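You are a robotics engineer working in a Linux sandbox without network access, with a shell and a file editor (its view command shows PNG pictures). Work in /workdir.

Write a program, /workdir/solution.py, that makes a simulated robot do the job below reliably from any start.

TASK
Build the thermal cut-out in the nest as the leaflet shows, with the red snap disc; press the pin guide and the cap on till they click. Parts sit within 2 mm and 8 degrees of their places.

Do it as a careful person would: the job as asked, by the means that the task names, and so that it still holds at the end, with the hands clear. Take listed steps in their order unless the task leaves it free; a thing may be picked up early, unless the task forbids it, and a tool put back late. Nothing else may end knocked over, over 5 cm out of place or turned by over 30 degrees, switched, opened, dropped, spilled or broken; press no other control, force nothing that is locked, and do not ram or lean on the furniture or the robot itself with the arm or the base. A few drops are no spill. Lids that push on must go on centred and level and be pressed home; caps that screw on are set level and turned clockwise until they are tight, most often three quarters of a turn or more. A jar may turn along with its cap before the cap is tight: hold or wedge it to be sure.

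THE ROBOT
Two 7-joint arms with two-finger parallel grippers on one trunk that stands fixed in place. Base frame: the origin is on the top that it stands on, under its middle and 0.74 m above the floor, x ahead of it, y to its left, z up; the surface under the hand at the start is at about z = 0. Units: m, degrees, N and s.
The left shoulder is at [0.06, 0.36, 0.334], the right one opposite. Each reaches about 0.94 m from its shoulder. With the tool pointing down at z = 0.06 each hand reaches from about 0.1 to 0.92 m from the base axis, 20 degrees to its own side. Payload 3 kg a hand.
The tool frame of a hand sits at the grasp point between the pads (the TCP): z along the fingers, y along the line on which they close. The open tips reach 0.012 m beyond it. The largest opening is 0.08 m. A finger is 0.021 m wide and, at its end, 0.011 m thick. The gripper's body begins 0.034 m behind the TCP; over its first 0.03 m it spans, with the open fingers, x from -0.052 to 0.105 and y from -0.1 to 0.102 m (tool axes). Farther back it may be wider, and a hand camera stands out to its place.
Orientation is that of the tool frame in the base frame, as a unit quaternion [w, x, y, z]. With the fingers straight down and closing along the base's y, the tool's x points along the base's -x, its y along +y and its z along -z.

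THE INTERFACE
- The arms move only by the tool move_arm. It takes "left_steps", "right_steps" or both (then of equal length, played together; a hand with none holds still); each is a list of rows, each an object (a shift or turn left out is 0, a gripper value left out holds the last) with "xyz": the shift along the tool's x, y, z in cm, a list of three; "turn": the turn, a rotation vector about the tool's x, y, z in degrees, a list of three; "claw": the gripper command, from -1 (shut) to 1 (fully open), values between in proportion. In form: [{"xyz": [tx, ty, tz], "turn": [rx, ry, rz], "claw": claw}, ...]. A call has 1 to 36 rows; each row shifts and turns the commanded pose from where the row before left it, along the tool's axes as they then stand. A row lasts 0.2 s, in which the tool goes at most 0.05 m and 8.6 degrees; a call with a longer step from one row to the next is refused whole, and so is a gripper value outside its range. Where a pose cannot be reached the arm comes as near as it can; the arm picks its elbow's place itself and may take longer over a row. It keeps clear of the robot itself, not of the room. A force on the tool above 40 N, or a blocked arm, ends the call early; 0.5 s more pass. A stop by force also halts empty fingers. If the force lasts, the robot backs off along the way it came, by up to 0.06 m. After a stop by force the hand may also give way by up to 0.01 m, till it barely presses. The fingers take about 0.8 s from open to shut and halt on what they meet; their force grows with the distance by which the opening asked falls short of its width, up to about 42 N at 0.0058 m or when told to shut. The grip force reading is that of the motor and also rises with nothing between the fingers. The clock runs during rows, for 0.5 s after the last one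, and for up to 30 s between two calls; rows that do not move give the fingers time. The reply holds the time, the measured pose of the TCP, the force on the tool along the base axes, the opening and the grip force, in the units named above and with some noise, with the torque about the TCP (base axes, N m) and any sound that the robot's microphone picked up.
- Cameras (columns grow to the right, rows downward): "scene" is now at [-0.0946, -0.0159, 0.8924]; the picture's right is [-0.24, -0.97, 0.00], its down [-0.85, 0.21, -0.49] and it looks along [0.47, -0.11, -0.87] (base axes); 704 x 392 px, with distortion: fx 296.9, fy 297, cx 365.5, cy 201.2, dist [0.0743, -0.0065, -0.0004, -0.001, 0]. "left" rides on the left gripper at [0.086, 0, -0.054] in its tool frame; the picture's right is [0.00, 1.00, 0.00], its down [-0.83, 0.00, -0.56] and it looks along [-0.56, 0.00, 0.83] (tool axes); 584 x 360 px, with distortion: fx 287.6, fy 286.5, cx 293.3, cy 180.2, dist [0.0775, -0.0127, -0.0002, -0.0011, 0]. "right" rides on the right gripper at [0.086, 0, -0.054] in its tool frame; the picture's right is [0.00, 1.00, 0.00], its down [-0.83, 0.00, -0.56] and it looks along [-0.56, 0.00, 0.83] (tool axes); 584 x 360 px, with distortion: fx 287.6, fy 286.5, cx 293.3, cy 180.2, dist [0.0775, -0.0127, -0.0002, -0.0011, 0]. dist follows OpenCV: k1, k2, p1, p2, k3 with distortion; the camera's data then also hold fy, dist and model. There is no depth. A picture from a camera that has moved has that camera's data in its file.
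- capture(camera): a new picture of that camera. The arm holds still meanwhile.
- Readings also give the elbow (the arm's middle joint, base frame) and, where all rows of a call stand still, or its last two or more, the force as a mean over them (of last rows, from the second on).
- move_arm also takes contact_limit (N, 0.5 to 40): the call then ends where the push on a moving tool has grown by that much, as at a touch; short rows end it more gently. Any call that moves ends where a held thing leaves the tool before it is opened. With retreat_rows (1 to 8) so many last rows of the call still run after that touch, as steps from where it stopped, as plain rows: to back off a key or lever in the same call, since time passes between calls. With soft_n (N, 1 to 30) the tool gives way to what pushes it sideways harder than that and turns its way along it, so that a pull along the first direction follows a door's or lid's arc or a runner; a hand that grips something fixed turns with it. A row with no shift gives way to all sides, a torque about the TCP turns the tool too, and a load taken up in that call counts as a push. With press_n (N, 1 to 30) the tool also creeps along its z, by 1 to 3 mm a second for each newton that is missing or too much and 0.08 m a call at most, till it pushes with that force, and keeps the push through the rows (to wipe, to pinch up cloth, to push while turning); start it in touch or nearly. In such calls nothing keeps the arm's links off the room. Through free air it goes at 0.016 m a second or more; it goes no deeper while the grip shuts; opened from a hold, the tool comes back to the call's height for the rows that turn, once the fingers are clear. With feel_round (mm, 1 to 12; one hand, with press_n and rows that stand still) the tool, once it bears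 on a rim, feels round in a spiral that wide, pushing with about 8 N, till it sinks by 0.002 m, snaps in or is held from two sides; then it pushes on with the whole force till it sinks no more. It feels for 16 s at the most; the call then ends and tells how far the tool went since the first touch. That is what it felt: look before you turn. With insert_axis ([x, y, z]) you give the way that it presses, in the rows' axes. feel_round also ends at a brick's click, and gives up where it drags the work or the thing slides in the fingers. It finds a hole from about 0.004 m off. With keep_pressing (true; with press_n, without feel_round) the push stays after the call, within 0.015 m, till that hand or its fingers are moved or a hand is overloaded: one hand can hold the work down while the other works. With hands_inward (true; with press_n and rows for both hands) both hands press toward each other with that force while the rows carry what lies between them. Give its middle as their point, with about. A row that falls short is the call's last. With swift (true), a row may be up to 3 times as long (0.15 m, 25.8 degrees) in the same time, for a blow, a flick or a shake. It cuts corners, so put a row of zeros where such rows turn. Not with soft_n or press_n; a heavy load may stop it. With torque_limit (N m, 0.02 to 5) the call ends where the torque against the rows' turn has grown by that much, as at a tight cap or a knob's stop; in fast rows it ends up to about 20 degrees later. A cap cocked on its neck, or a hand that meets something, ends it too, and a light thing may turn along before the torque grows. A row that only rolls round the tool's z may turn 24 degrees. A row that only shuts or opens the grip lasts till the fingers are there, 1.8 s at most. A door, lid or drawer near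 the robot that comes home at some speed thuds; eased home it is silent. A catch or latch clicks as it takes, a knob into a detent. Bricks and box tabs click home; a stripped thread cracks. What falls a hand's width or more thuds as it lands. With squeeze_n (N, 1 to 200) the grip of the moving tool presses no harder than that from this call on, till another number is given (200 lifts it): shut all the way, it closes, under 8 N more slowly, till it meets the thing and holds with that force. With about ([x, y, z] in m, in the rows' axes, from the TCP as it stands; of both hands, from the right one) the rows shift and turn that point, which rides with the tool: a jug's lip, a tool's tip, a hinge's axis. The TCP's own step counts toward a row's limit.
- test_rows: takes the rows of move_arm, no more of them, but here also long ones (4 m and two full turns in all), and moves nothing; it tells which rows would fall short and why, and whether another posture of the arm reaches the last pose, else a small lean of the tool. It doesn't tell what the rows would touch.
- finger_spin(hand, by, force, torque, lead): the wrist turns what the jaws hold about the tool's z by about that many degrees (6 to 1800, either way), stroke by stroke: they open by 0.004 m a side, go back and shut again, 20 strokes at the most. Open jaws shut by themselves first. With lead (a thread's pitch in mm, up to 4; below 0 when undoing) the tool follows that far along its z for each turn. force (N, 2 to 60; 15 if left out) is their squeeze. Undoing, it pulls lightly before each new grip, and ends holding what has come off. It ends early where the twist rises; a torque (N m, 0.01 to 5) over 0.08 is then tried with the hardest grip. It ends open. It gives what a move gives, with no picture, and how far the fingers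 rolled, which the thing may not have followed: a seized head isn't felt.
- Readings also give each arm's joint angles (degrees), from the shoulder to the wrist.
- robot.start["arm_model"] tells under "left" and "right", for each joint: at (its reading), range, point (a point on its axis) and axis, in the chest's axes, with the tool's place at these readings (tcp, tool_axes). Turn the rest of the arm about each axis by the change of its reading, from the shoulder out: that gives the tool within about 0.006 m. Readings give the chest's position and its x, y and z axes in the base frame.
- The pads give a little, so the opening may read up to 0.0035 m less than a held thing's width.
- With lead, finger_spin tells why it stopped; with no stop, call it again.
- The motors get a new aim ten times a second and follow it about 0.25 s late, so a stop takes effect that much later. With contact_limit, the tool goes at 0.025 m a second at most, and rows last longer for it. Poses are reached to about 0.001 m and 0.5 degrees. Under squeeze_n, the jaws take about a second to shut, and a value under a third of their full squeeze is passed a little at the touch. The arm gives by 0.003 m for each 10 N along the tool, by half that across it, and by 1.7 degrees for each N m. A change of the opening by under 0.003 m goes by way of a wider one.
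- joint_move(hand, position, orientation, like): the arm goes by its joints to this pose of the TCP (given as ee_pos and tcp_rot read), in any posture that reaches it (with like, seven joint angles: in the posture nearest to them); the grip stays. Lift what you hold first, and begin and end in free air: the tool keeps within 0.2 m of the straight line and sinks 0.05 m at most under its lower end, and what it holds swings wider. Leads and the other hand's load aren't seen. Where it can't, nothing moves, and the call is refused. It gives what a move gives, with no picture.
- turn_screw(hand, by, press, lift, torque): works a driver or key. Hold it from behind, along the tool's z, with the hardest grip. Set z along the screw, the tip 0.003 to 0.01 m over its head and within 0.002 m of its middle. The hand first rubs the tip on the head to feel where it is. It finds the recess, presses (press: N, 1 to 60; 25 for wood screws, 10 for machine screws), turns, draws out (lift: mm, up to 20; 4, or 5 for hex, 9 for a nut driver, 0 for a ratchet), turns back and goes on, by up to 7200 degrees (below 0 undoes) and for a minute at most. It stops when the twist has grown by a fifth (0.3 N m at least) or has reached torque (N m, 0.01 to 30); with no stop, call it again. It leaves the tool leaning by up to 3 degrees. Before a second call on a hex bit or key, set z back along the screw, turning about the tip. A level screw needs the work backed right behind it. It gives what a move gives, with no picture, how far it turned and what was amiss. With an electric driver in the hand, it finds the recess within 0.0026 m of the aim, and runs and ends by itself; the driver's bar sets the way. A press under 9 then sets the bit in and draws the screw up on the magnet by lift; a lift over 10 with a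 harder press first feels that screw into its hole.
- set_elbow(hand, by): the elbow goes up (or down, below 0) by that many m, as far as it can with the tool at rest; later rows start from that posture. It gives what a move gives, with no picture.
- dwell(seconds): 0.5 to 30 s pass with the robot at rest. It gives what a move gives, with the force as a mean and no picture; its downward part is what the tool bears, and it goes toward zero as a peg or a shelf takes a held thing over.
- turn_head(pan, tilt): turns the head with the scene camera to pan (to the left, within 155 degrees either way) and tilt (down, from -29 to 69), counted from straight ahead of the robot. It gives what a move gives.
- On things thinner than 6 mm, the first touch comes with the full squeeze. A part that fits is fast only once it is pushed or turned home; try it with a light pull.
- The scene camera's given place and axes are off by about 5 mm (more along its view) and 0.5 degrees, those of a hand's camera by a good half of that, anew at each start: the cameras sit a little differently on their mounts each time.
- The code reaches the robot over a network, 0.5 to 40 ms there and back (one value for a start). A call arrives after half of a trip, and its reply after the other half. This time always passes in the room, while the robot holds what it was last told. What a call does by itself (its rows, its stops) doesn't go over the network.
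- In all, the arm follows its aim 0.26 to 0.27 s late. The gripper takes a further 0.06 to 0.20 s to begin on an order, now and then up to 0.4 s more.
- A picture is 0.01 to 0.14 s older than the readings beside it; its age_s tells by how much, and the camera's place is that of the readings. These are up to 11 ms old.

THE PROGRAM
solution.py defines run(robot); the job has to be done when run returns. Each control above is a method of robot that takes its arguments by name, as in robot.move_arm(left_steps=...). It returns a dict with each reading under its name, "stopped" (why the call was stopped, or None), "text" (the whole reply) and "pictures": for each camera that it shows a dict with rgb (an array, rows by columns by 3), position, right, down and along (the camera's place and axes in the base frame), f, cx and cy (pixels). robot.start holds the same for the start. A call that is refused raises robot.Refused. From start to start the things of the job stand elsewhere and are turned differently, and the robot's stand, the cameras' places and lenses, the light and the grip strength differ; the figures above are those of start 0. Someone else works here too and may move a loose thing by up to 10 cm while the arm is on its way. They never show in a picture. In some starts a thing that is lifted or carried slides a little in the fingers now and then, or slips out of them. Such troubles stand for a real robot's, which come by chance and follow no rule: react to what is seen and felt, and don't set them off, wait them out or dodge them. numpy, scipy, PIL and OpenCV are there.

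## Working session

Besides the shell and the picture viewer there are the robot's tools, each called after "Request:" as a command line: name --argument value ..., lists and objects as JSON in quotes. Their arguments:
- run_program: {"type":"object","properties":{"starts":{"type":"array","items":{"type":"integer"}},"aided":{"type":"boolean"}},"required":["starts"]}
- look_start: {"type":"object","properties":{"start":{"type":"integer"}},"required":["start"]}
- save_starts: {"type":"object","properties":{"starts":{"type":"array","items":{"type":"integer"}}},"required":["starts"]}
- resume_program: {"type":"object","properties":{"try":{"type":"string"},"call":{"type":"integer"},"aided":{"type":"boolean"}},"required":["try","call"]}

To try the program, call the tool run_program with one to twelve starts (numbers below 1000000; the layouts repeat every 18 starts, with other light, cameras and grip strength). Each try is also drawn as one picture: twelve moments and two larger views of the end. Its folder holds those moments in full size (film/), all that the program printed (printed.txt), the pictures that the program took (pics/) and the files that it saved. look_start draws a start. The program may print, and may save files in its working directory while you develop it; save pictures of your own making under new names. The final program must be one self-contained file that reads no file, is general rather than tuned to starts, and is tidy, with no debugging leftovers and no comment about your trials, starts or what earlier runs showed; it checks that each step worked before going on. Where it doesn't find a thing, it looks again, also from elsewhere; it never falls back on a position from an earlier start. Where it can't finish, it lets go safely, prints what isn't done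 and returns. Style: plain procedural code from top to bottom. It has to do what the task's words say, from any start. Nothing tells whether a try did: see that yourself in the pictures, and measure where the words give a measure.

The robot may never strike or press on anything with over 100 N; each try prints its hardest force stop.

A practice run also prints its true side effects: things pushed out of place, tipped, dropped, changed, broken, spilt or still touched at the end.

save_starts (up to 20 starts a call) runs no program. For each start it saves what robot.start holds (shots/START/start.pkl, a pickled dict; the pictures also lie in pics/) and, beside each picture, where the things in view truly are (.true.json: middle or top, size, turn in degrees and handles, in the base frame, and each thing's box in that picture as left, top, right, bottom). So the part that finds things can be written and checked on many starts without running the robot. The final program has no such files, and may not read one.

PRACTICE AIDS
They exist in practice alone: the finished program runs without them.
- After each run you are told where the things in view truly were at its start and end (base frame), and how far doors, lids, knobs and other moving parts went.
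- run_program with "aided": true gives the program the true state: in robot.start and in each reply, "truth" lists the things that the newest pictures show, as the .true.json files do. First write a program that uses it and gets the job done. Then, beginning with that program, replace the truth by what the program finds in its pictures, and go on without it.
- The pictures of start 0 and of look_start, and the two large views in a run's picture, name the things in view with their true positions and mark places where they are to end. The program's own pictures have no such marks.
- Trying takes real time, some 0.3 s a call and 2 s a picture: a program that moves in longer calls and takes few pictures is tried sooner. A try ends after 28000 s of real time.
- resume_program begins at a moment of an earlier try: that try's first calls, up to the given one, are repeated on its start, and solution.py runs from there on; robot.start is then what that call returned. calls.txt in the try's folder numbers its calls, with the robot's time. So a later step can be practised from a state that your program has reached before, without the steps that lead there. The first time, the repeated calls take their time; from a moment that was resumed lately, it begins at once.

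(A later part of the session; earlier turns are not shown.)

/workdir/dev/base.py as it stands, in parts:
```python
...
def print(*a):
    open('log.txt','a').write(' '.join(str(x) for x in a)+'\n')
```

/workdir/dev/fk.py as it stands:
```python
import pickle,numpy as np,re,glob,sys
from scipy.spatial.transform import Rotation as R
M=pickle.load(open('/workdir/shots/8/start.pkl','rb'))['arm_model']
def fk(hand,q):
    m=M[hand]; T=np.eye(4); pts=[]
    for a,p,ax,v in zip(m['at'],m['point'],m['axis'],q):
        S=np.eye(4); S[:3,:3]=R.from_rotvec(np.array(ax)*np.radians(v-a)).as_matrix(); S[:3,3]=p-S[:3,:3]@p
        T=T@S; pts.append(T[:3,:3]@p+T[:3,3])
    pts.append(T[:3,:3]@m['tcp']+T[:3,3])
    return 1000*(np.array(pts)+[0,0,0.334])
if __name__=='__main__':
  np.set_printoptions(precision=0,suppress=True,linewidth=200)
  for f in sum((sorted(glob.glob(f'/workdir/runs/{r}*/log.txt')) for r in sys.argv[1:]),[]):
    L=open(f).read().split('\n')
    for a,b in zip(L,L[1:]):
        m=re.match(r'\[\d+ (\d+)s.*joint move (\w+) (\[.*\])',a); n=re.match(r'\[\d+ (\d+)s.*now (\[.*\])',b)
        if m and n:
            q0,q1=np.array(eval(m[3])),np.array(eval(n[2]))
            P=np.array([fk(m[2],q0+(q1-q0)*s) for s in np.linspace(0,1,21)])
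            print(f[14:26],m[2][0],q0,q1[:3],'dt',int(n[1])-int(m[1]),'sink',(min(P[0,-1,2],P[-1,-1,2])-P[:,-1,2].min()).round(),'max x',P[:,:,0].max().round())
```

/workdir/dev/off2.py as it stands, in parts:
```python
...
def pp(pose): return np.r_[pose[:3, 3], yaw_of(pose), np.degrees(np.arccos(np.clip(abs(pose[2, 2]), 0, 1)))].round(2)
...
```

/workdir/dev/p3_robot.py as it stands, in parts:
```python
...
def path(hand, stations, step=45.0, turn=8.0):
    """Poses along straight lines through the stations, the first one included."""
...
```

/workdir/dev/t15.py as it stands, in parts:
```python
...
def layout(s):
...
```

Request:
run_program --starts '[168,170,174,175,176,177,178,179,180,181]' --aided true

```text
start 168: the program ran to its end; ended at 492 s after 403 calls; force stops 0; side effects: none; picture: runs/045_start168/film.png
truly, at the start (base frame, m): ceramic body middle [0.222, 0.144, 0.012], turned -29.0 degrees; terminal block middle [0.345, 0.041, 0.007], turned -150.0 degrees; terminal block middle [0.231, -0.199, 0.007], turned -44.0 degrees; contact bridge middle [0.287, -0.289, 0.007], turned -121.0 degrees; red snap disc middle [0.418, -0.148, 0.004], turned 4.0 degrees; pin guide middle [0.209, -0.072, 0.006], turned 165.0 degrees; sensing cap middle [0.191, -0.146, 0.006], turned -95.0 degrees; leaflet middle [0.564, 0.023, 0.133], turned -89.0 degrees; blue snap disc middle [0.42, -0.08, 0.004], turned 90.0 degrees; thumb nut middle [0.44, 0.36, 0.008], turned 90.0 degrees
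truly, at the end (base frame, m): ceramic body middle [0.3, -0.041, 0.028], turned -90.0 degrees; terminal block middle [0.301, -0.019, 0.029], turned 90.0 degrees; pin guide middle [0.3, -0.041, 0.04], turned -90.0 degrees; sensing cap middle [0.3, -0.041, 0.048], turned -66.0 degrees; dial thermometer middle [0.308, 0.42, 0.041], turned -90.0 degrees; cartridge heater middle [0.308, 0.358, 0.03], turned -90.0 degrees; cartridge heater middle [0.308, 0.482, 0.03], turned -90.0 degrees; sample switch middle [0.252, 0.398, 0.022], turned -90.0 degrees; brass spacer middle [0.38, 0.43, 0.006], turned -90.0 degrees; sample switch middle [0.252, 0.442, 0.022], turned -90.0 degrees; thumb nut middle [0.38, 0.36, 0.008], turned 90.0 degrees; ceramic stand-off middle [0.38, 0.495, 0.01], turned -90.0 degrees; sample switch middle [0.252, 0.354, 0.022], turned -90.0 degrees; sample switch middle [0.252, 0.486, 0.022], turned -90.0 degrees; brass spacer middle [0.44, 0.43, 0.006], turned -90.0 degrees; thumb nut middle [0.44, 0.36, 0.008], turned 90.0 degrees
The cut-out is built.

start 170: the program ran to its end; ended at 631 s after 742 calls; force stops 0; side effects: none; picture: runs/045_start170/film.png
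truly, at the start (base frame, m): ceramic body middle [0.067, 0.121, 0.012], turned -4.0 degrees; terminal block middle [0.069, -0.244, 0.007], turned -82.0 degrees; terminal block middle [0.318, -0.263, 0.007], turned 98.0 degrees; contact bridge middle [0.269, -0.083, 0.007], turned -173.0 degrees; red snap disc middle [0.346, 0.045, 0.004], turned 153.0 degrees; pin guide middle [0.096, -0.099, 0.006], turned 28.0 degrees; sensing cap middle [0.176, 0.121, 0.006], turned 13.0 degrees; leaflet middle [0.502, 0.009, 0.133], turned -88.0 degrees; thumb nut middle [0.34, 0.41, 0.008], turned 90.0 degrees; blue snap disc middle [0.32, -0.03, 0.004], turned 90.0 degrees; thumb nut middle [0.28, 0.41, 0.008], turned 90.0 degrees; cartridge heater middle [0.208, 0.408, 0.03], turned -90.0 degrees; brass spacer middle [0.34, 0.48, 0.006], turned -90.0 degrees; dial thermometer middle [0.208, 0.47, 0.041], turned -90.0 degrees; brass spacer middle [0.28, 0.48, 0.006], turned -90.0 degrees
truly, at the end (base frame, m): ceramic body middle [0.2, 0.01, 0.028], turned -90.0 degrees; terminal block middle [0.2, -0.012, 0.029], turned -90.0 degrees; terminal block middle [0.2, 0.032, 0.029], turned 90.0 degrees; red snap disc middle [0.2, 0.01, 0.046], turned 33.0 degrees; pin guide middle [0.2, 0.01, 0.04], turned 90.0 degrees; sensing cap middle [0.2, 0.01, 0.048], turned -16.0 degrees; thumb nut middle [0.34, 0.41, 0.008], turned 90.0 degrees; thumb nut middle [0.28, 0.41, 0.008], turned 90.0 degrees; brass spacer middle [0.34, 0.48, 0.006], turned -90.0 degrees; ceramic stand-off middle [0.34, 0.545, 0.01], turned -90.0 degrees; ceramic stand-off middle [0.28, 0.545, 0.01], turned -90.0 degrees; leaflet middle [0.524, 0.72, 0.133], turned -90.0 degrees; finger guard middle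 [0.34, 0.72, 0.036], turned -90.0 degrees
The body has slipped from the fingers.
The guide has sprung off its catch.
The cut-out is built.

start 174: the program ran to its end; ended at 544 s after 442 calls; force stops 0; side effects: none; picture: runs/045_start174/film.png
truly, at the start (base frame, m): ceramic body middle [0.256, 0.208, 0.012], turned 7.0 degrees; terminal block middle [0.363, -0.066, 0.007], turned -169.0 degrees; terminal block middle [0.372, -0.232, 0.007], turned -167.0 degrees; contact bridge middle [0.25, -0.159, 0.007], turned 172.0 degrees; red snap disc middle [0.185, 0.014, 0.004], turned -177.0 degrees; pin guide middle [0.377, 0.102, 0.006], turned 100.0 degrees; sensing cap middle [0.509, -0.203, 0.006], turned 32.0 degrees; leaflet middle [0.607, 0.063, 0.133], turned -91.0 degrees; thumb nut middle [0.44, 0.36, 0.008], turned 90.0 degrees; thumb nut middle [0.38, 0.36, 0.008], turned 90.0 degrees; brass spacer middle [0.44, 0.43, 0.006], turned -90.0 degrees; blue snap disc middle [0.42, -0.08, 0.004], turned 90.0 degrees; cartridge heater middle [0.308, 0.358, 0.03], turned -90.0 degrees; brass spacer middle [0.38, 0.43, 0.006], turned -90.0 degrees; ceramic stand-off middle [0.44, 0.495, 0.01], turned -90.0 degrees; dial thermometer middle [0.308, 0.42, 0.041], turned -90.0 degrees
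truly, at the end (base frame, m): ceramic body middle [0.3, -0.041, 0.028], turned -90.0 degrees; terminal block middle [0.3, -0.019, 0.029], turned 90.0 degrees; pin guide middle [0.3, -0.041, 0.04], turned 90.0 degrees; sensing cap middle [0.3, -0.041, 0.048], turned 62.0 degrees; dial thermometer middle [0.308, 0.42, 0.041], turned -90.0 degrees; cartridge heater middle [0.308, 0.358, 0.03], turned -90.0 degrees; cartridge heater middle [0.308, 0.482, 0.03], turned -90.0 degrees; sample switch middle [0.252, 0.398, 0.022], turned -90.0 degrees; brass spacer middle [0.38, 0.43, 0.006], turned -90.0 degrees; thumb nut middle [0.38, 0.36, 0.008], turned 90.0 degrees; ceramic stand-off middle [0.38, 0.495, 0.01], turned -90.0 degrees; sample switch middle [0.252, 0.354, 0.022], turned -90.0 degrees; brass spacer middle [0.44, 0.43, 0.006], turned -90.0 degrees; thumb nut middle [0.44, 0.36, 0.008], turned 90.0 degrees; ceramic stand-off middle [0.44, 0.495, 0.01], turned -90.0 degrees; finger guard middle [0.44, 0.67, 0.036], turned -90.0 degrees
The cut-out is built.

start 175: the program ran to its end; ended at 483 s after 406 calls; force stops 0; side effects: none; picture: runs/045_start175/film.png
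truly, at the start (base frame, m): ceramic body middle [0.116, 0.17, 0.012], turned 133.0 degrees; terminal block middle [0.378, -0.085, 0.007], turned -126.0 degrees; terminal block middle [0.341, -0.313, 0.007], turned -88.0 degrees; contact bridge middle [0.431, -0.15, 0.007], turned 54.0 degrees; red snap disc middle [0.175, -0.123, 0.004], turned 86.0 degrees; pin guide middle [0.435, 0.077, 0.006], turned 75.0 degrees; sensing cap middle [0.419, -0.004, 0.006], turned -96.0 degrees; leaflet middle [0.625, 0.055, 0.133], turned -88.0 degrees; blue snap disc middle [0.42, -0.08, 0.004], turned 90.0 degrees; thumb nut middle [0.44, 0.36, 0.008], turned 90.0 degrees; thumb nut middle [0.38, 0.36, 0.008], turned 90.0 degrees; brass spacer middle [0.44, 0.43, 0.006], turned -90.0 degrees
truly, at the end (base frame, m): ceramic body middle [0.3, -0.04, 0.028], turned 90.0 degrees; terminal block middle [0.3, -0.018, 0.029], turned 90.0 degrees; pin guide middle [0.3, -0.04, 0.04], turned -90.0 degrees; sensing cap middle [0.3, -0.04, 0.048], turned -66.0 degrees; dial thermometer middle [0.308, 0.42, 0.041], turned -90.0 degrees; cartridge heater middle [0.308, 0.358, 0.03], turned -90.0 degrees; cartridge heater middle [0.308, 0.482, 0.03], turned -90.0 degrees; brass spacer middle [0.38, 0.43, 0.006], turned -90.0 degrees; thumb nut middle [0.38, 0.36, 0.008], turned 90.0 degrees; ceramic stand-off middle [0.38, 0.495, 0.01], turned -90.0 degrees; sample switch middle [0.252, 0.354, 0.022], turned -90.0 degrees; thumb nut middle [0.44, 0.36, 0.008], turned 90.0 degrees; ceramic stand-off middle [0.44, 0.495, 0.01], turned -90.0 degrees; finger guard middle [0.44, 0.67, 0.036], turned -90.0 degrees
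The cut-out is built.

start 176: the program ran to its end; ended at 511 s after 427 calls; force stops 0; side effects: none; picture: runs/045_start176/film.png
truly, at the start (base frame, m): ceramic body middle [0.311, 0.241, 0.012], turned 0.0 degrees; terminal block middle [0.19, -0.02, 0.007], turned 121.0 degrees; terminal block middle [0.13, -0.052, 0.007], turned -14.0 degrees; contact bridge middle [0.339, -0.047, 0.007], turned 7.0 degrees; red snap disc middle [0.43, -0.038, 0.004], turned 82.0 degrees; pin guide middle [0.122, 0.061, 0.006], turned -151.0 degrees; sensing cap middle [0.205, -0.131, 0.006], turned -173.0 degrees; leaflet middle [0.583, 0.122, 0.133], turned -90.0 degrees; blue snap disc middle [0.37, 0.02, 0.004], turned 90.0 degrees; thumb nut middle [0.39, 0.46, 0.008], turned 90.0 degrees
truly, at the end (base frame, m): ceramic body middle [0.251, 0.061, 0.028], turned -90.0 degrees; terminal block middle [0.25, 0.083, 0.029], turned 90.0 degrees; red snap disc middle [0.251, 0.061, 0.046], turned 173.0 degrees; pin guide middle [0.251, 0.061, 0.04], turned 90.0 degrees; sensing cap middle [0.251, 0.061, 0.048], turned -143.0 degrees; dial thermometer middle [0.258, 0.52, 0.041], turned -90.0 degrees; thumb nut middle [0.39, 0.46, 0.008], turned 90.0 degrees; thumb nut middle [0.33, 0.46, 0.008], turned 90.0 degrees; brass spacer middle [0.39, 0.53, 0.006], turned -90.0 degrees; brass spacer middle [0.33, 0.53, 0.006], turned -90.0 degrees; cartridge heater middle [0.258, 0.582, 0.03], turned -90.0 degrees; ceramic stand-off middle [0.39, 0.595, 0.01], turned -90.0 degrees; ceramic stand-off middle [0.33, 0.595, 0.01], turned -90.0 degrees
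The cut-out is built.

start 177: the program ran to its end; ended at 440 s after 386 calls; force stops 0; side effects: none; picture: runs/045_start177/film.png
truly, at the start (base frame, m): ceramic body middle [0.282, 0.283, 0.012], turned -37.0 degrees; terminal block middle [0.279, -0.012, 0.007], turned 152.0 degrees; terminal block middle [0.217, -0.05, 0.007], turned -36.0 degrees; contact bridge middle [0.47, -0.025, 0.007], turned -6.0 degrees; red snap disc middle [0.195, 0.099, 0.004], turned -111.0 degrees; pin guide middle [0.479, 0.082, 0.006], turned -179.0 degrees; sensing cap middle [0.415, -0.172, 0.006], turned -42.0 degrees; leaflet middle [0.626, 0.049, 0.133], turned -92.0 degrees; thumb nut middle [0.44, 0.51, 0.008], turned 90.0 degrees; thumb nut middle [0.38, 0.51, 0.008], turned 90.0 degrees; blue snap disc middle [0.42, 0.07, 0.004], turned 90.0 degrees; cartridge heater middle [0.308, 0.508, 0.03], turned -90.0 degrees; dial thermometer middle [0.308, 0.57, 0.041], turned -90.0 degrees; brass spacer middle [0.44, 0.58, 0.006], turned -90.0 degrees; brass spacer middle [0.38, 0.58, 0.006], turned -90.0 degrees; ceramic stand-off middle [0.44, 0.645, 0.01], turned -90.0 degrees
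truly, at the end (base frame, m): ceramic body middle [0.3, 0.111, 0.028], turned -90.0 degrees; terminal block middle [0.3, 0.132, 0.029], turned 90.0 degrees; terminal block middle [0.3, 0.089, 0.029], turned -90.0 degrees; contact bridge middle [0.3, 0.11, 0.035], turned 89.0 degrees; red snap disc middle [0.3, 0.11, 0.046], turned -141.0 degrees; pin guide middle [0.3, 0.111, 0.04], turned -90.0 degrees; sensing cap middle [0.3, 0.111, 0.048], turned -20.0 degrees; dial thermometer middle [0.308, 0.57, 0.041], turned -90.0 degrees; cartridge heater middle [0.308, 0.508, 0.03], turned -90.0 degrees; thumb nut middle [0.38, 0.51, 0.008], turned 90.0 degrees; thumb nut middle [0.44, 0.51, 0.008], turned 90.0 degrees; brass spacer middle [0.38, 0.58, 0.006], turned -90.0 degrees; cartridge heater middle [0.308, 0.632, 0.03], turned -90.0 degrees; sample switch middle [0.252, 0.592, 0.022], turned -90.0 degrees; brass spacer middle [0.44, 0.58, 0.006], turned -90.0 degrees; sample switch middle [0.252, 0.636, 0.022], turned -90.0 degrees
The cut-out is built.

start 178: the program ran to its end; ended at 787 s after 647 calls; force stops 0; side effects: none; picture: runs/045_start178/film.png
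truly, at the start (base frame, m): ceramic body middle [0.361, 0.033, 0.012], turned -138.0 degrees; terminal block middle [0.089, 0.108, 0.007], turned 57.0 degrees; terminal block middle [0.312, -0.081, 0.007], turned 38.0 degrees; contact bridge middle [0.196, 0.306, 0.007], turned 142.0 degrees; red snap disc middle [0.335, 0.239, 0.004], turned 180.0 degrees; pin guide middle [0.16, 0.152, 0.006], turned 94.0 degrees; sensing cap middle [0.193, -0.024, 0.006], turned 95.0 degrees; leaflet middle [0.541, 0.157, 0.133], turned -94.0 degrees; thumb nut middle [0.39, 0.56, 0.008], turned 90.0 degrees; thumb nut middle [0.33, 0.56, 0.008], turned 90.0 degrees; brass spacer middle [0.39, 0.63, 0.006], turned -90.0 degrees; blue snap disc middle [0.37, 0.12, 0.004], turned 90.0 degrees; brass spacer middle [0.33, 0.63, 0.006], turned -90.0 degrees; ceramic stand-off middle [0.39, 0.695, 0.01], turned -90.0 degrees
truly, at the end (base frame, m): ceramic body middle [0.25, 0.16, 0.028], turned -90.0 degrees; terminal block middle [0.249, 0.138, 0.029], turned -90.0 degrees; terminal block middle [0.25, 0.182, 0.029], turned 90.0 degrees; red snap disc middle [0.249, 0.16, 0.046], turned -150.0 degrees; pin guide middle [0.25, 0.16, 0.04], turned 90.0 degrees; sensing cap middle [0.25, 0.16, 0.048], turned 93.0 degrees; cartridge heater middle [0.258, 0.558, 0.03], turned -90.0 degrees; dial thermometer middle [0.258, 0.62, 0.041], turned -90.0 degrees; thumb nut middle [0.33, 0.56, 0.008], turned 90.0 degrees; thumb nut middle [0.39, 0.56, 0.008], turned 90.0 degrees; brass spacer middle [0.33, 0.63, 0.006], turned -90.0 degrees; brass spacer middle [0.39, 0.63, 0.006], turned -90.0 degrees; leaflet middle [0.541, 0.157, 0.133], turned -94.0 degrees; cartridge heater middle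 [0.258, 0.682, 0.03], turned -90.0 degrees; ceramic stand-off middle [0.33, 0.695, 0.01], turned -90.0 degrees; ceramic stand-off middle [0.39, 0.695, 0.01], turned -90.0 degrees
The cut-out is built.

start 179: the program ran to its end; ended at 432 s after 353 calls; force stops 0; side effects: none; picture: runs/045_start179/film.png
truly, at the start (base frame, m): ceramic body middle [0.422, 0.126, 0.012], turned -84.0 degrees; terminal block middle [0.162, -0.121, 0.007], turned 52.0 degrees; terminal block middle [0.217, 0.121, 0.007], turned -15.0 degrees; contact bridge middle [0.192, 0.179, 0.007], turned 5.0 degrees; red snap disc middle [0.19, -0.012, 0.004], turned -174.0 degrees; pin guide middle [0.286, -0.067, 0.006], turned -36.0 degrees; sensing cap middle [0.439, -0.141, 0.006], turned -135.0 degrees; leaflet middle [0.59, 0.143, 0.133], turned -98.0 degrees; thumb nut middle [0.44, 0.46, 0.008], turned 90.0 degrees; thumb nut middle [0.38, 0.46, 0.008], turned 90.0 degrees; brass spacer middle [0.44, 0.53, 0.006], turned -90.0 degrees; blue snap disc middle [0.42, 0.02, 0.004], turned 90.0 degrees; brass spacer middle [0.38, 0.53, 0.006], turned -90.0 degrees; cartridge heater middle [0.308, 0.458, 0.03], turned -90.0 degrees; ceramic stand-off middle [0.44, 0.595, 0.01], turned -90.0 degrees; dial thermometer middle [0.308, 0.52, 0.041], turned -90.0 degrees
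truly, at the end (base frame, m): ceramic body middle [0.3, 0.06, 0.028], turned 90.0 degrees; terminal block middle [0.3, 0.082, 0.029], turned 90.0 degrees; terminal block middle [0.3, 0.038, 0.029], turned -90.0 degrees; red snap disc middle [0.301, 0.06, 0.046], turned -136.0 degrees; pin guide middle [0.3, 0.06, 0.04], turned -90.0 degrees; sensing cap middle [0.3, 0.06, 0.048], turned -105.0 degrees; dial thermometer middle [0.308, 0.52, 0.041], turned -90.0 degrees; cartridge heater middle [0.308, 0.458, 0.03], turned -90.0 degrees; thumb nut middle [0.38, 0.46, 0.008], turned 90.0 degrees; thumb nut middle [0.44, 0.46, 0.008], turned 90.0 degrees; cartridge heater middle [0.308, 0.582, 0.03], turned -90.0 degrees; brass spacer middle [0.38, 0.53, 0.006], turned -90.0 degrees; brass spacer middle [0.44, 0.53, 0.006], turned -90.0 degrees; ceramic stand-off middle [0.38, 0.595, 0.01], turned -90.0 degrees; sample switch middle [0.252, 0.586, 0.022], turned -90.0 degrees; ceramic stand-off middle [0.44, 0.595, 0.01], turned -90.0 degrees
The cut-out is built.

start 180: the program ran to its end; ended at 634 s after 532 calls; force stops 0; side effects: none; picture: runs/045_start180/film.png
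truly, at the start (base frame, m): ceramic body middle [0.28, 0.079, 0.012], turned -107.0 degrees; terminal block middle [0.367, -0.186, 0.007], turned 148.0 degrees; terminal block middle [0.184, -0.17, 0.007], turned -118.0 degrees; contact bridge middle [0.222, -0.082, 0.007], turned -82.0 degrees; red snap disc middle [0.43, -0.005, 0.004], turned 122.0 degrees; pin guide middle [0.431, -0.342, 0.006], turned 84.0 degrees; sensing cap middle [0.448, -0.07, 0.006], turned 169.0 degrees; leaflet middle [0.622, -0.176, 0.133], turned -88.0 degrees; blue snap disc middle [0.42, -0.18, 0.004], turned 90.0 degrees; thumb nut middle [0.44, 0.26, 0.008], turned 90.0 degrees; thumb nut middle [0.38, 0.26, 0.008], turned 90.0 degrees; brass spacer middle [0.44, 0.33, 0.006], turned -90.0 degrees; cartridge heater middle [0.308, 0.258, 0.03], turned -90.0 degrees; dial thermometer middle [0.308, 0.32, 0.041], turned -90.0 degrees; brass spacer middle [0.38, 0.33, 0.006], turned -90.0 degrees; ceramic stand-off middle [0.44, 0.395, 0.01], turned -90.0 degrees
truly, at the end (base frame, m): ceramic body middle [0.301, -0.14, 0.028], turned -90.0 degrees; terminal block middle [0.301, -0.119, 0.029], turned 89.0 degrees; terminal block middle [0.3, -0.162, 0.029], turned -90.0 degrees; pin guide middle [0.301, -0.14, 0.04], turned 90.0 degrees; sensing cap middle [0.301, -0.14, 0.048], turned -175.0 degrees; dial thermometer middle [0.308, 0.32, 0.041], turned -90.0 degrees; cartridge heater middle [0.308, 0.382, 0.03], turned -90.0 degrees; ceramic stand-off middle [0.38, 0.395, 0.01], turned -90.0 degrees; sample switch middle [0.252, 0.386, 0.022], turned -90.0 degrees; ceramic stand-off middle [0.44, 0.395, 0.01], turned -90.0 degrees; sample switch middle [0.252, 0.342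, 0.022], turned -90.0 degrees; brass spacer middle [0.38, 0.33, 0.006], turned -90.0 degrees; finger guard middle [0.44, 0.57, 0.036], turned -90.0 degrees; cartridge heater middle [0.308, 0.258, 0.03], turned -90.0 degrees; brass spacer middle [0.44, 0.33, 0.006], turned -90.0 degrees; sample switch middle [0.252, 0.298, 0.022], turned -90.0 degrees
The terminal has slipped from the fingers.
The guide has slipped from the fingers.
The cap has slipped from the fingers.
The cut-out is built.

start 181: the program ran to its end; ended at 733 s after 2470 calls; force stops 0; side effects: none; picture: runs/045_start181/film.png
truly, at the start (base frame, m): ceramic body middle [0.163, 0.058, 0.012], turned 32.0 degrees; terminal block middle [0.19, -0.29, 0.007], turned 15.0 degrees; terminal block middle [0.354, -0.091, 0.007], turned 28.0 degrees; contact bridge middle [0.035, -0.132, 0.007], turned 171.0 degrees; red snap disc middle [0.262, 0.148, 0.004], turned -115.0 degrees; pin guide middle [0.352, 0.097, 0.006], turned 46.0 degrees; sensing cap middle [0.268, -0.107, 0.006], turned -77.0 degrees; leaflet middle [0.549, 0.001, 0.133], turned -94.0 degrees; blue snap disc middle [0.37, -0.03, 0.004], turned 90.0 degrees; thumb nut middle [0.39, 0.41, 0.008], turned 90.0 degrees; thumb nut middle [0.33, 0.41, 0.008], turned 90.0 degrees; brass spacer middle [0.39, 0.48, 0.006], turned -90.0 degrees
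truly, at the end (base frame, m): ceramic body middle [0.25, 0.011, 0.028], turned 90.0 degrees; terminal block middle [0.25, -0.011, 0.029], turned -90.0 degrees; terminal block middle [0.25, 0.033, 0.029], turned 90.0 degrees; contact bridge middle [0.035, -0.132, 0.007], turned 171.0 degrees; red snap disc middle [0.262, 0.148, 0.004], turned -115.0 degrees; pin guide middle [0.352, 0.097, 0.006], turned 46.0 degrees; sensing cap middle [0.268, -0.107, 0.006], turned -77.0 degrees; dial thermometer middle [0.258, 0.47, 0.041], turned -90.0 degrees; cartridge heater middle [0.258, 0.408, 0.03], turned -90.0 degrees; thumb nut middle [0.39, 0.41, 0.008], turned 90.0 degrees; thumb nut middle [0.33, 0.41, 0.008], turned 90.0 degrees; brass spacer middle [0.39, 0.48, 0.006], turned -90.0 degrees; brass spacer middle [0.33, 0.48, 0.006], turned -90.0 degrees; cartridge heater middle [0.258, 0.532, 0.03], turned -90.0 degrees; ceramic stand-off middle [0.39, 0.545, 0.01], turned -90.0 degrees; ceramic stand-off middle [0.33, 0.545, 0.01], turned -90.0 degrees
Not done: no bridge was found within reach. Still to be fitted: bridge, guide, disc, cap.
```

```bash
cd /workdir; grep -l "leant" runs/045*/replies.txt; python3 dev/fk.py 045 | awk '$0 !~ /sink 0.0/' | head -30; grep -v "   test" runs/045_start181/log.txt | cut -c1-250 | tail -50; grep "   test" runs/045_start181/log.txt | cut -c1-250 | sed -n '1,400p' | awk 'NR%12==0'
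```

```text
045_start168 l [-83.   1. 139. 118.  -1.  62.  56.] [ 53. -19.   2.] dt 4 sink 42.0 max x 369.0
045_start168 r [-78.   1. 134. 118.  -1.  62.  56.] [ 53. -19.   2.] dt 5 sink 38.0 max x 368.0
045_start170 l [-82.   0. 138. 118.  -1.  62.  56.] [ 53. -19.   2.] dt 5 sink 38.0 max x 368.0
045_start170 l [-78.   1. 134. 118.  -0.  62.  55.] [ 53. -19.   2.] dt 6 sink 37.0 max x 371.0
045_start175 l [-79.   1. 134. 118.  -0.  63.  56.] [ 52. -19.   2.] dt 5 sink 37.0 max x 370.0
045_start178 r [-33.  14.  92. 117. -15.  65.  66.] [ 53. -19.   2.] dt 3 sink 45.0 max x 371.0
045_start178 r [-37.  11.  96. 118. -12.  63.  65.] [ 53. -19.   2.] dt 3 sink 40.0 max x 367.0
045_start178 r [-83.   0. 138. 117.  -0.  63.  56.] [ 52. -19.   2.] dt 5 sink 38.0 max x 372.0
045_start181 r [-82.   1. 137. 118.  -1.  63.  56.] [ 52. -19.   2.] dt 5 sink 39.0 max x 372.0
[238 284s 267w]    truth terminal [ 0.28 -0.2   0.16] tilt 0 yaw 0.16
[241 289s 269w] joint move left [-41.0, -51.6, 24.4, 155.0, 19.7, 75.0, -30.6]
[242 291s 270w]    now [-16.0, -46.6, 4.0, 155.1, 3.2, 71.5, -14.1]
[246 301s 275w] set down terminal [-2.57  1.21  0.9   0.25  0.04  0.26]
[250 304s 276w] plan terminal left [ 270.99 -197.71   14.1   -35.49    0.  ] cost 1.05
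[255 312s 279w]    seen terminal [ 254.55 -187.33    0.    -35.77    0.  ] moved 6.02 score 0.63 0.63
[255 312s 279w]    seen cap [ 268.5  -106.51    0.     -0.      0.  ] moved 0.42 score 0.53 0.53
[257 312s 280w] plan terminal left [ 265.5  -195.22   14.1   -35.77    0.  ] cost 2.05
[262 316s 282w]    seen terminal [ 254.43 -187.32    0.    -36.25    0.  ] moved 0.12 score 0.65 0.65
[262 316s 282w]    seen cap [ 268.4  -106.58    0.     -0.      0.  ] moved 0.12 score 0.55 0.55
[267 320s 284w] hover terminal [ 254.71 -187.42    0.    -36.06    0.  ] [0.29 0.08 0.   0.   0.   0.19] 0.64
[268 320s 284w]    settled 0 [-0.18 -0.2  -0.1  -0.51 -0.08  0.17]
[273 326s 286w]    settled 3 [ 0.06 -0.38 -0.1  -0.18  0.18  0.31]
[274 327s 287w] gripped terminal opening 10.50 [-0.06  0.38  0.2  -0.22  0.07 -0.31]
[279 332s 289w] held terminal opening 10.50 sag -0.50 0.47
[279 332s 289w]    truth terminal [ 0.26 -0.34  0.15] tilt 0 yaw 0.43
[279 332s 290w] carrier [-0.75 -1.13  0.    0.    0.   -0.39] 0.50
[282 335s 291w]    settled 2 [-0.24 -0.14 -0.2  -0.3  -0.01  0.01]
[283 338s 292w] lowered [0. 0.] [-0.15  0.65 -4.3   0.3   0.01 -0.18] [-1.0, -0.7, -0.2]
[284 340s 293w] lowered [0. 0.] [ 0.54  0.74 -0.1   0.3   0.01 -0.18] [-0.4, -1.0, 1.3]
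[285 341s 293w] drawn [ 0.74  0.74 -0.1   0.3   0.01 -0.18] [0.0, 0.2, 0.3]
[290 346s 296w] placed terminal [251.07 -10.62  22.   -89.22   0.  ] [-1.56  0.55  0.    0.    0.    0.79] 0.58
[294 350s 297w] plan terminal right [365.84 -84.15  14.1   27.12   0.  ] cost 1.83
[299 356s 300w]    seen spare disc [370.16 -29.36   0.    -0.     0.  ] moved 2.41 score 0.80 0.80
[299 356s 300w]    seen terminal [353.52 -90.5    0.    28.53   0.  ] moved 0.36 score 0.69 0.69
[304 360s 302w] hover terminal [353.28 -90.69   0.    28.11   0.  ] [-0.29 -0.05  0.    0.    0.   -0.43] 0.69
[307 363s 303w]    settled 2 [ 0.21 -0.37 -0.2  -0.17  0.19  0.13]
[315 372s 306w]    settled 5 [-0.18  1.    0.21  0.42  0.22 -0.2 ]
[316 373s 306w] gripped terminal opening 10.70 [ 0.18 -1.   -0.2  -0.42 -0.22  0.2 ]
[321 378s 309w] held terminal opening 10.70 sag 0.00 0.42
[321 378s 309w]    truth terminal [-0.05 -0.11 -0.23] tilt 1 yaw -0.40
[321 378s 309w] carrier [-0.22 -0.66  0.    0.    0.   -0.42] 0.65
[325 382s 310w]    settled 3 [-0.07 -0.08 -0.11 -0.01  0.02 -0.12]
[326 383s 311w] lowered [0. 0.] [ -0.57   0.37 -11.39   0.01  -0.02   0.12] [-0.3, 0.2, 0.7]
[327 386s 312w] lowered [0. 0.] [-0.13 -0.12  0.01  0.09  0.06  0.12] [0.6, -0.8, 0.5]
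[328 387s 313w] drawn [-0.33 -0.12  0.01  0.01 -0.02  0.12] [-0.2, -0.4, 0.2]
[333 393s 315w] placed terminal [249.91  32.41  22.    89.26   0.  ] [-0.14  0.16  0.    0.    0.   -0.7 ] 0.65
[502 397s 392w] plan aside bridge left [  35.39 -132.92   18.41  156.24   12.  ] to [ 200.   -149.87    0.     91.24    0.  ] cost 2.58
[534 423s 412w] RECOVER bridge [  33.09 -131.9 ] 0 False False 0
[534 423s 412w] no plan bridge 0
[554 441s 433w] survey [('disc', [261.0, 148.0, -0.0], 0.73), ('spare disc', [369.0, -31.0, -0.0], 0.65), ('guide', [352.0, 98.0, 46.0], 0.59), ('cap', [266.0, -107.0, -0.0], 0.57), ('bridge', [33.0, -133.0, -9.0], 0.61)]
[1186 458s 719w] no plan bridge 1
[1206 540s 743w] survey [('disc', [261.0, 149.0, -0.0], 0.74), ('spare disc', [369.0, -30.0, -0.0], 0.65), ('cap', [267.0, -108.0, -0.0], 0.57), ('guide', [352.0, 98.0, 46.0], 0.57), ('bridge', [33.0, -133.0, -9.0], 0.64)]
[1832 559s 982w] no plan bridge 1
[1843 635s 986w] joint move left [14.1, -50.7, -20.6, 154.7, -16.1, 74.8, 4.5]
[1844 636s 986w]    now [-15.8, -46.3, 3.9, 155.0, 3.1, 71.4, -14.0]
[1853 643s 1004w] survey [('disc', [261.0, 149.0, -0.0], 0.73), ('spare disc', [369.0, -31.0, -0.0], 0.65), ('guide', [352.0, 98.0, 46.0], 0.58), ('cap', [266.0, -107.0, -0.0], 0.56), ('bridge', [34.0, -133.0, -8.0], 0.66)]
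[2470 664s 1261w] no plan bridge 1
[2470 664s 1261w] UNFINISHED no bridge was found within reach
[2470 664s 1261w] end
[344 397s 326w]    test right [  33.09 -131.9    19.1   171.24    0.  ] row 4, 5 (row 4: joint 2, 4 at its end (1 is at the shoulder); short by 0.208 m and 0.0 degrees; another posture of the arm reaches the last pose)
[356 397s 330w]    test right [  33.09 -131.9    19.1   156.24    0.  ] row 5 (row 5: joint 2, 4 at its end (1 is at the shoulder); short by 0.21 m and 0.0 degrees; another posture of the arm reaches the last pose)
[368 397s 334w]    test right [  33.09 -131.9    19.1   126.24    0.  ] row 4, 5 (row 4: the arm would meet the robot's body; short by 0.314 m and 0.0 degrees; another posture of the arm reaches the last pose)
[380 397s 339w]    test right [  33.09 -131.9    19.1  -143.76    0.  ] row 4, 5 (row 4: the arm would meet the robot's body; short by 0.221 m and 0.0 degrees; another posture of the arm reaches the last pose)
[392 397s 343w]    test right [  33.09 -131.9    19.1   111.24    0.  ] row 4 (row 4: joint 2, 4 at its end (1 is at the shoulder); short by 0.206 m and 0.0 degrees; another posture of the arm reaches the last pose)
[404 397s 349w]    test right [  33.09 -131.9    19.1    36.24    0.  ] row 3, 4 (row 3: the arm would meet the robot's body; short by 0.309 m and 0.0 degrees; another posture of the arm reaches the last pose)
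[416 397s 352w]    test right [  33.09 -131.9    19.1    51.24    0.  ] row 3, 4 (row 3: the arm would meet the robot's body; short by 0.224 m and 0.0 degrees; another posture of the arm reaches the last pose)
[428 397s 355w]    test right [  33.09 -131.9    19.1    66.24    0.  ] row 4 (row 4: joint 2, 4 at its end (1 is at the shoulder); short by 0.206 m and 0.0 degrees; another posture of the arm reaches the last pose)
[440 397s 359w]    test right [  33.09 -131.9    19.1   111.24    0.  ] row 3, 4 (row 3: the arm would meet the robot's body; short by 0.315 m and 0.0 degrees; another posture of the arm reaches the last pose)
[452 397s 363w]    test right [  33.09 -131.9    19.1   126.24    0.  ] row 4, 5 (row 4: the arm would meet the robot's body; short by 0.238 m and 0.0 degrees; another posture of the arm reaches the last pose)
[464 397s 367w]    test right [  33.09 -131.9    19.1   141.24    0.  ] row 5 (row 5: joint 2, 4 at its end (1 is at the shoulder); short by 0.207 m and 0.0 degrees; another posture of the arm reaches the last pose)
[476 397s 372w]    test right [  33.09 -131.9    19.1    81.24    0.  ] row 3, 4 (row 3: the arm would meet the robot's body; short by 0.313 m and 0.0 degrees; another posture of the arm reaches the last pose)
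[488 397s 383w]    test left [  33.09 -131.9    16.6   111.24    0.  ] row 3, 4 (row 3: the arm would meet the robot's body; short by 0.127 m and 45.0 degrees; no clear posture reaches the last pose from here; it does with the tool turned by [-14.0, 
[500 397s 391w]    test left [  35.39 -132.92   18.41  156.24   12.  ] row 2, 3 (row 2: the arm would meet the robot's body; short by 0.067 m and 20.0 degrees; another posture of the arm reaches the last pose)
[515 419s 399w]    test left [  78.85 -152.05  130.    156.24    0.  ] row 2, 3 (row 2: the arm would meet the robot's body; short by 0.074 m and 23.0 degrees; another posture of the arm reaches the last pose)
[528 423s 407w]    test left [  55.38 -170.19  183.2   101.87    0.  ] row 3 (row 3: the arm would meet the robot's body; short by 0.094 m and 35.0 degrees; no clear posture reaches the last pose from here; it does with the tool turned by [-15.0, -3.
[562 458s 452w]    test right [  33.48 -132.75   19.1   171.11    0.  ] row 4, 5 (row 4: joint 2, 4 at its end (1 is at the shoulder); short by 0.292 m and 0.0 degrees; another posture of the arm reaches the last pose)
[574 458s 456w]    test right [  33.48 -132.75   19.1   156.11    0.  ] row 4, 5 (row 4: the arm would meet the robot's body; short by 0.227 m and 0.0 degrees; another posture of the arm reaches the last pose)
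[586 458s 460w]    test right [  33.48 -132.75   19.1   141.11    0.  ] row 3 (row 3: joint 2, 4 at its end (1 is at the shoulder); short by 0.207 m and 0.0 degrees; another posture of the arm reaches the last pose)
[598 458s 464w]    test right [  33.48 -132.75   19.1   126.11    0.  ] row 5 (row 5: joint 2, 4 at its end (1 is at the shoulder); short by 0.211 m and 0.0 degrees; another posture of the arm reaches the last pose)
[610 458s 469w]    test right [  33.48 -132.75   19.1   111.11    0.  ] row 1, 2, 3 (row 1: the arm would meet the robot's body; short by 0.069 m and 16.0 degrees; another posture of the arm reaches the last pose)
[622 458s 475w]    test right [  33.48 -132.75   19.1  -128.89    0.  ] row 3 (row 3: joint 2, 4 at its end (1 is at the shoulder); short by 0.207 m and 0.0 degrees; another posture of the arm reaches the last pose)
[634 458s 479w]    test right [  33.48 -132.75   19.1    66.11    0.  ] row 1, 2, 3 (row 1: joint 2, 4 at its end (1 is at the shoulder); short by 0.098 m and 12.0 degrees; another posture of the arm reaches the last pose)
[646 458s 484w]    test right [  33.48 -132.75   19.1    81.11    0.  ] row 1, 2, 3 (row 1: joint 2, 4 at its end (1 is at the shoulder); short by 0.057 m and 10.0 degrees; another posture of the arm reaches the last pose)
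[658 458s 487w]    test right [  33.48 -132.75   19.1   111.11    0.  ] row 3 (row 3: joint 2, 4 at its end (1 is at the shoulder); short by 0.201 m and 0.0 degrees; another posture of the arm reaches the last pose)
[670 458s 491w]    test right [  33.48 -132.75   19.1   141.11    0.  ] row 1, 2, 3 (row 1: the arm would meet the robot's body; short by 0.105 m and 29.0 degrees; another posture of the arm reaches the last pose)
[682 458s 504w]    test left [  33.48 -132.75   16.6   141.11    0.  ] row 5, 6 (row 5: the arm would meet the robot's body; short by 0.125 m and 0.0 degrees; no clear posture reaches the last pose from here; it does with the tool turned by [-12.0, 9
[694 458s 513w]    test left [  35.44 -134.33   18.41  141.11   12.  ] row 5, 6 (row 5: the arm would meet the robot's body; short by 0.134 m and 0.0 degrees; another posture of the arm reaches the last pose)
[706 458s 520w]    test left [  34.96 -134.78   18.41  126.11   12.  ] row 5, 6 (row 5: the arm would meet the robot's body; short by 0.095 m and 0.0 degrees; another posture of the arm reaches the last pose)
[718 458s 528w]    test left [  34.38 -135.09   18.41  111.11   12.  ] row 5, 6 (row 5: the arm would meet the other arm; short by 0.053 m and 0.0 degrees; another posture of the arm reaches the last pose)
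[730 458s 534w]    test right [  33.48 -132.75   16.6   156.11    0.  ] row 4, 5 (row 4: the arm would meet the robot's body; short by 0.315 m and 0.0 degrees; another posture of the arm reaches the last pose)
[742 458s 538w]    test right [  33.48 -132.75   16.6   126.11    0.  ] row 4, 5 (row 4: the arm would meet the robot's body; short by 0.236 m and 0.0 degrees; another posture of the arm reaches the last pose)
[754 458s 542w]    test right [  33.48 -132.75   16.6   171.11    0.  ] row 5 (row 5: joint 2, 4 at its end (1 is at the shoulder); short by 0.214 m and 0.0 degrees; another posture of the arm reaches the last pose)
```

View /workdir/runs/045_start181/film.png

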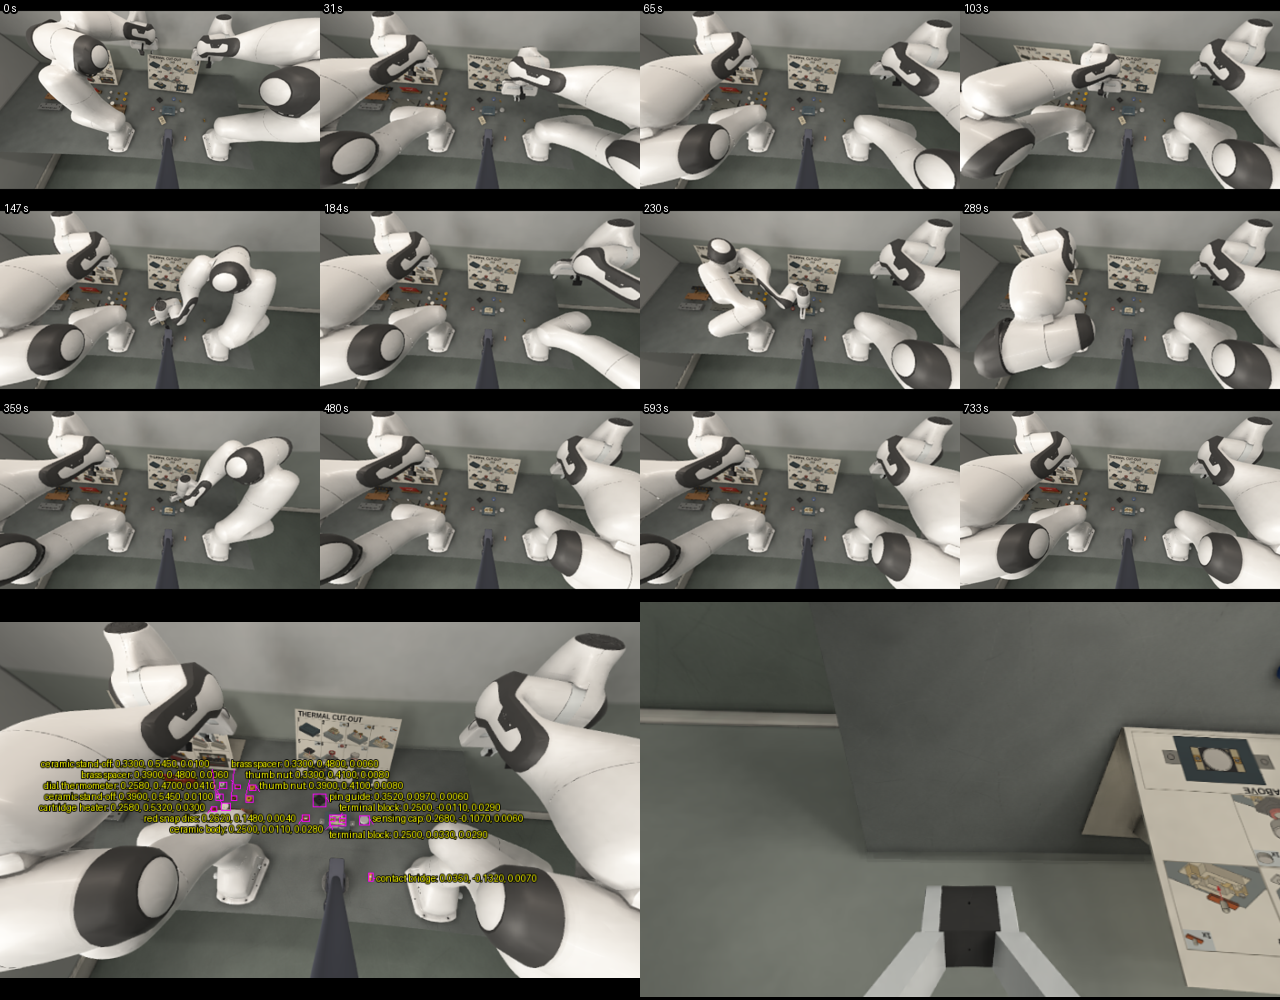

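```bash
cd /workdir; for n in 1 19 37 109 127 145 163 181; do for f in runs/*_start$n/log.txt; do [ -f $f ] && echo $f && grep -E "survey.*bridge|plan.*bridge" $f | cut -c1-330 | head -3; done; done 2>/dev/null; python3 - <<'E'
import sys; sys.path.insert(0,'dev')
from t15 import *
for t in layout(1)[0]: print(t['kind'],pp(t['pose']))
E
```

```text
runs/014_start1/log.txt
[84 101s 201w] survey [('disc', [262.0, 148.0, -0.0], 0.71), ('bridge', [36.0, -133.0, -9.0], 0.65), ('spare disc', [371.0, -31.0, -0.0], 0.64), ('cap', [268.0, -108.0, -0.0], 0.62), ('body', [164.0, 57.0, 33.0], 0.53), ('guide', [354.0, 99.0, 46.0], 0.53), ('terminal', [354.0, -90.0, 28.0], 0.49), ('terminal', [191.0, -290.0, 1
runs/018_start1/log.txt
[84 101s 214w] survey [('disc', [262.0, 148.0, -0.0], 0.71), ('bridge', [34.0, -132.0, -9.0], 0.65), ('spare disc', [369.0, -30.0, -0.0], 0.62), ('cap', [267.0, -106.0, -0.0], 0.62), ('guide', [353.0, 97.0, 45.0], 0.54), ('body', [163.0, 58.0, 33.0], 0.53), ('terminal', [354.0, -91.0, 28.0], 0.5), ('terminal', [189.0, -290.0, 16
[301 310s 507w] plan bridge left [  34.16 -131.85   19.1  -129.19    0.  ] cost 1.68
runs/031_start109/log.txt
[83 107s 167w] survey [('disc', [262.0, 148.0, -0.0], 0.74), ('spare disc', [370.0, -31.0, -0.0], 0.68), ('bridge', [35.0, -133.0, -9.0], 0.65), ('cap', [267.0, -107.0, -0.0], 0.61), ('guide', [353.0, 98.0, 46.0], 0.58), ('body', [163.0, 58.0, 32.0], 0.56), ('terminal', [353.0, -91.0, 28.0], 0.52), ('terminal', [189.0, -290.0, 1
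[215 276s 337w] plan bridge left [  34.54 -132.52   19.1   156.41    0.  ] cost 1.85
runs/034_start127/log.txt
[90 140s 296w] survey [('spare disc', [368.0, -31.0, -0.0], 0.74), ('disc', [261.0, 148.0, -0.0], 0.7), ('bridge', [33.0, -132.0, -8.0], 0.69), ('guide', [352.0, 97.0, 46.0], 0.62), ('body', [162.0, 58.0, 32.0], 0.59), ('cap', [265.0, -105.0, -0.0], 0.59), ('terminal', [189.0, -291.0, 14.0], 0.51), ('terminal', [351.0, -90.0, 26
[414 420s 1040w] plan bridge left [  32.68 -131.76   19.1   156.6     0.  ] cost 1.84
runs/035_start145/log.txt
[86 102s 171w] survey [('disc', [262.0, 148.0, -0.0], 0.74), ('spare disc', [370.0, -31.0, -0.0], 0.7), ('bridge', [35.0, -133.0, -9.0], 0.64), ('guide', [352.0, 98.0, 46.0], 0.61), ('cap', [268.0, -108.0, -0.0], 0.59), ('body', [164.0, 58.0, 32.0], 0.56), ('terminal', [353.0, -92.0, 28.0], 0.51), ('terminal', [189.0, -290.0, 16
[263 307s 349w] plan bridge left [  35.24 -132.61   19.1   156.01    0.  ] cost 1.85
runs/041_start163/log.txt
[85 114s 204w] survey [('disc', [262.0, 149.0, -0.0], 0.74), ('spare disc', [369.0, -31.0, -0.0], 0.71), ('bridge', [35.0, -132.0, -9.0], 0.63), ('guide', [351.0, 97.0, 46.0], 0.62), ('cap', [267.0, -108.0, -0.0], 0.57), ('body', [163.0, 58.0, 32.0], 0.57), ('terminal', [353.0, -91.0, 27.0], 0.5), ('terminal', [189.0, -290.0, 13
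[263 277s 357w] plan bridge left [  35.01 -132.37   19.1   171.48    0.  ] cost 0.85
runs/042_start181/log.txt
[86 124s 302w] survey [('disc', [261.0, 149.0, -0.0], 0.73), ('spare disc', [368.0, -31.0, -0.0], 0.65), ('bridge', [33.0, -132.0, -9.0], 0.61), ('guide', [352.0, 99.0, 46.0], 0.57), ('cap', [267.0, -107.0, -0.0], 0.57), ('body', [163.0, 58.0, 33.0], 0.54), ('terminal', [190.0, -290.0, 14.0], 0.48), ('terminal', [353.0, -91.0, 2
runs/045_start181/log.txt
[86 113s 181w] survey [('disc', [262.0, 149.0, -0.0], 0.7), ('spare disc', [368.0, -31.0, -0.0], 0.66), ('bridge', [33.0, -132.0, -9.0], 0.66), ('guide', [352.0, 98.0, 46.0], 0.59), ('cap', [268.0, -106.0, -0.0], 0.57), ('body', [163.0, 58.0, 33.0], 0.55), ('terminal', [190.0, -290.0, 15.0], 0.48), ('terminal', [354.0, -90.0, 27
[502 397s 392w] plan aside bridge left [  35.39 -132.92   18.41  156.24   12.  ] to [ 200.   -149.87    0.     91.24    0.  ] cost 2.58
[534 423s 412w] no plan bridge 0
body [163.  58.   0.  32.   0.]
terminal [ 190. -290.    0.   15.    0.]
terminal [354. -91.   0.  28.   0.]
bridge [  35. -132.    0.  171.    0.]
disc [ 262.  148.    0. -115.    0.]
guide [352.  97.   0.  46.   0.]
cap [ 268. -107.    0.  -77.    0.]
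spare disc [370. -30.   0.  90.   0.]
```

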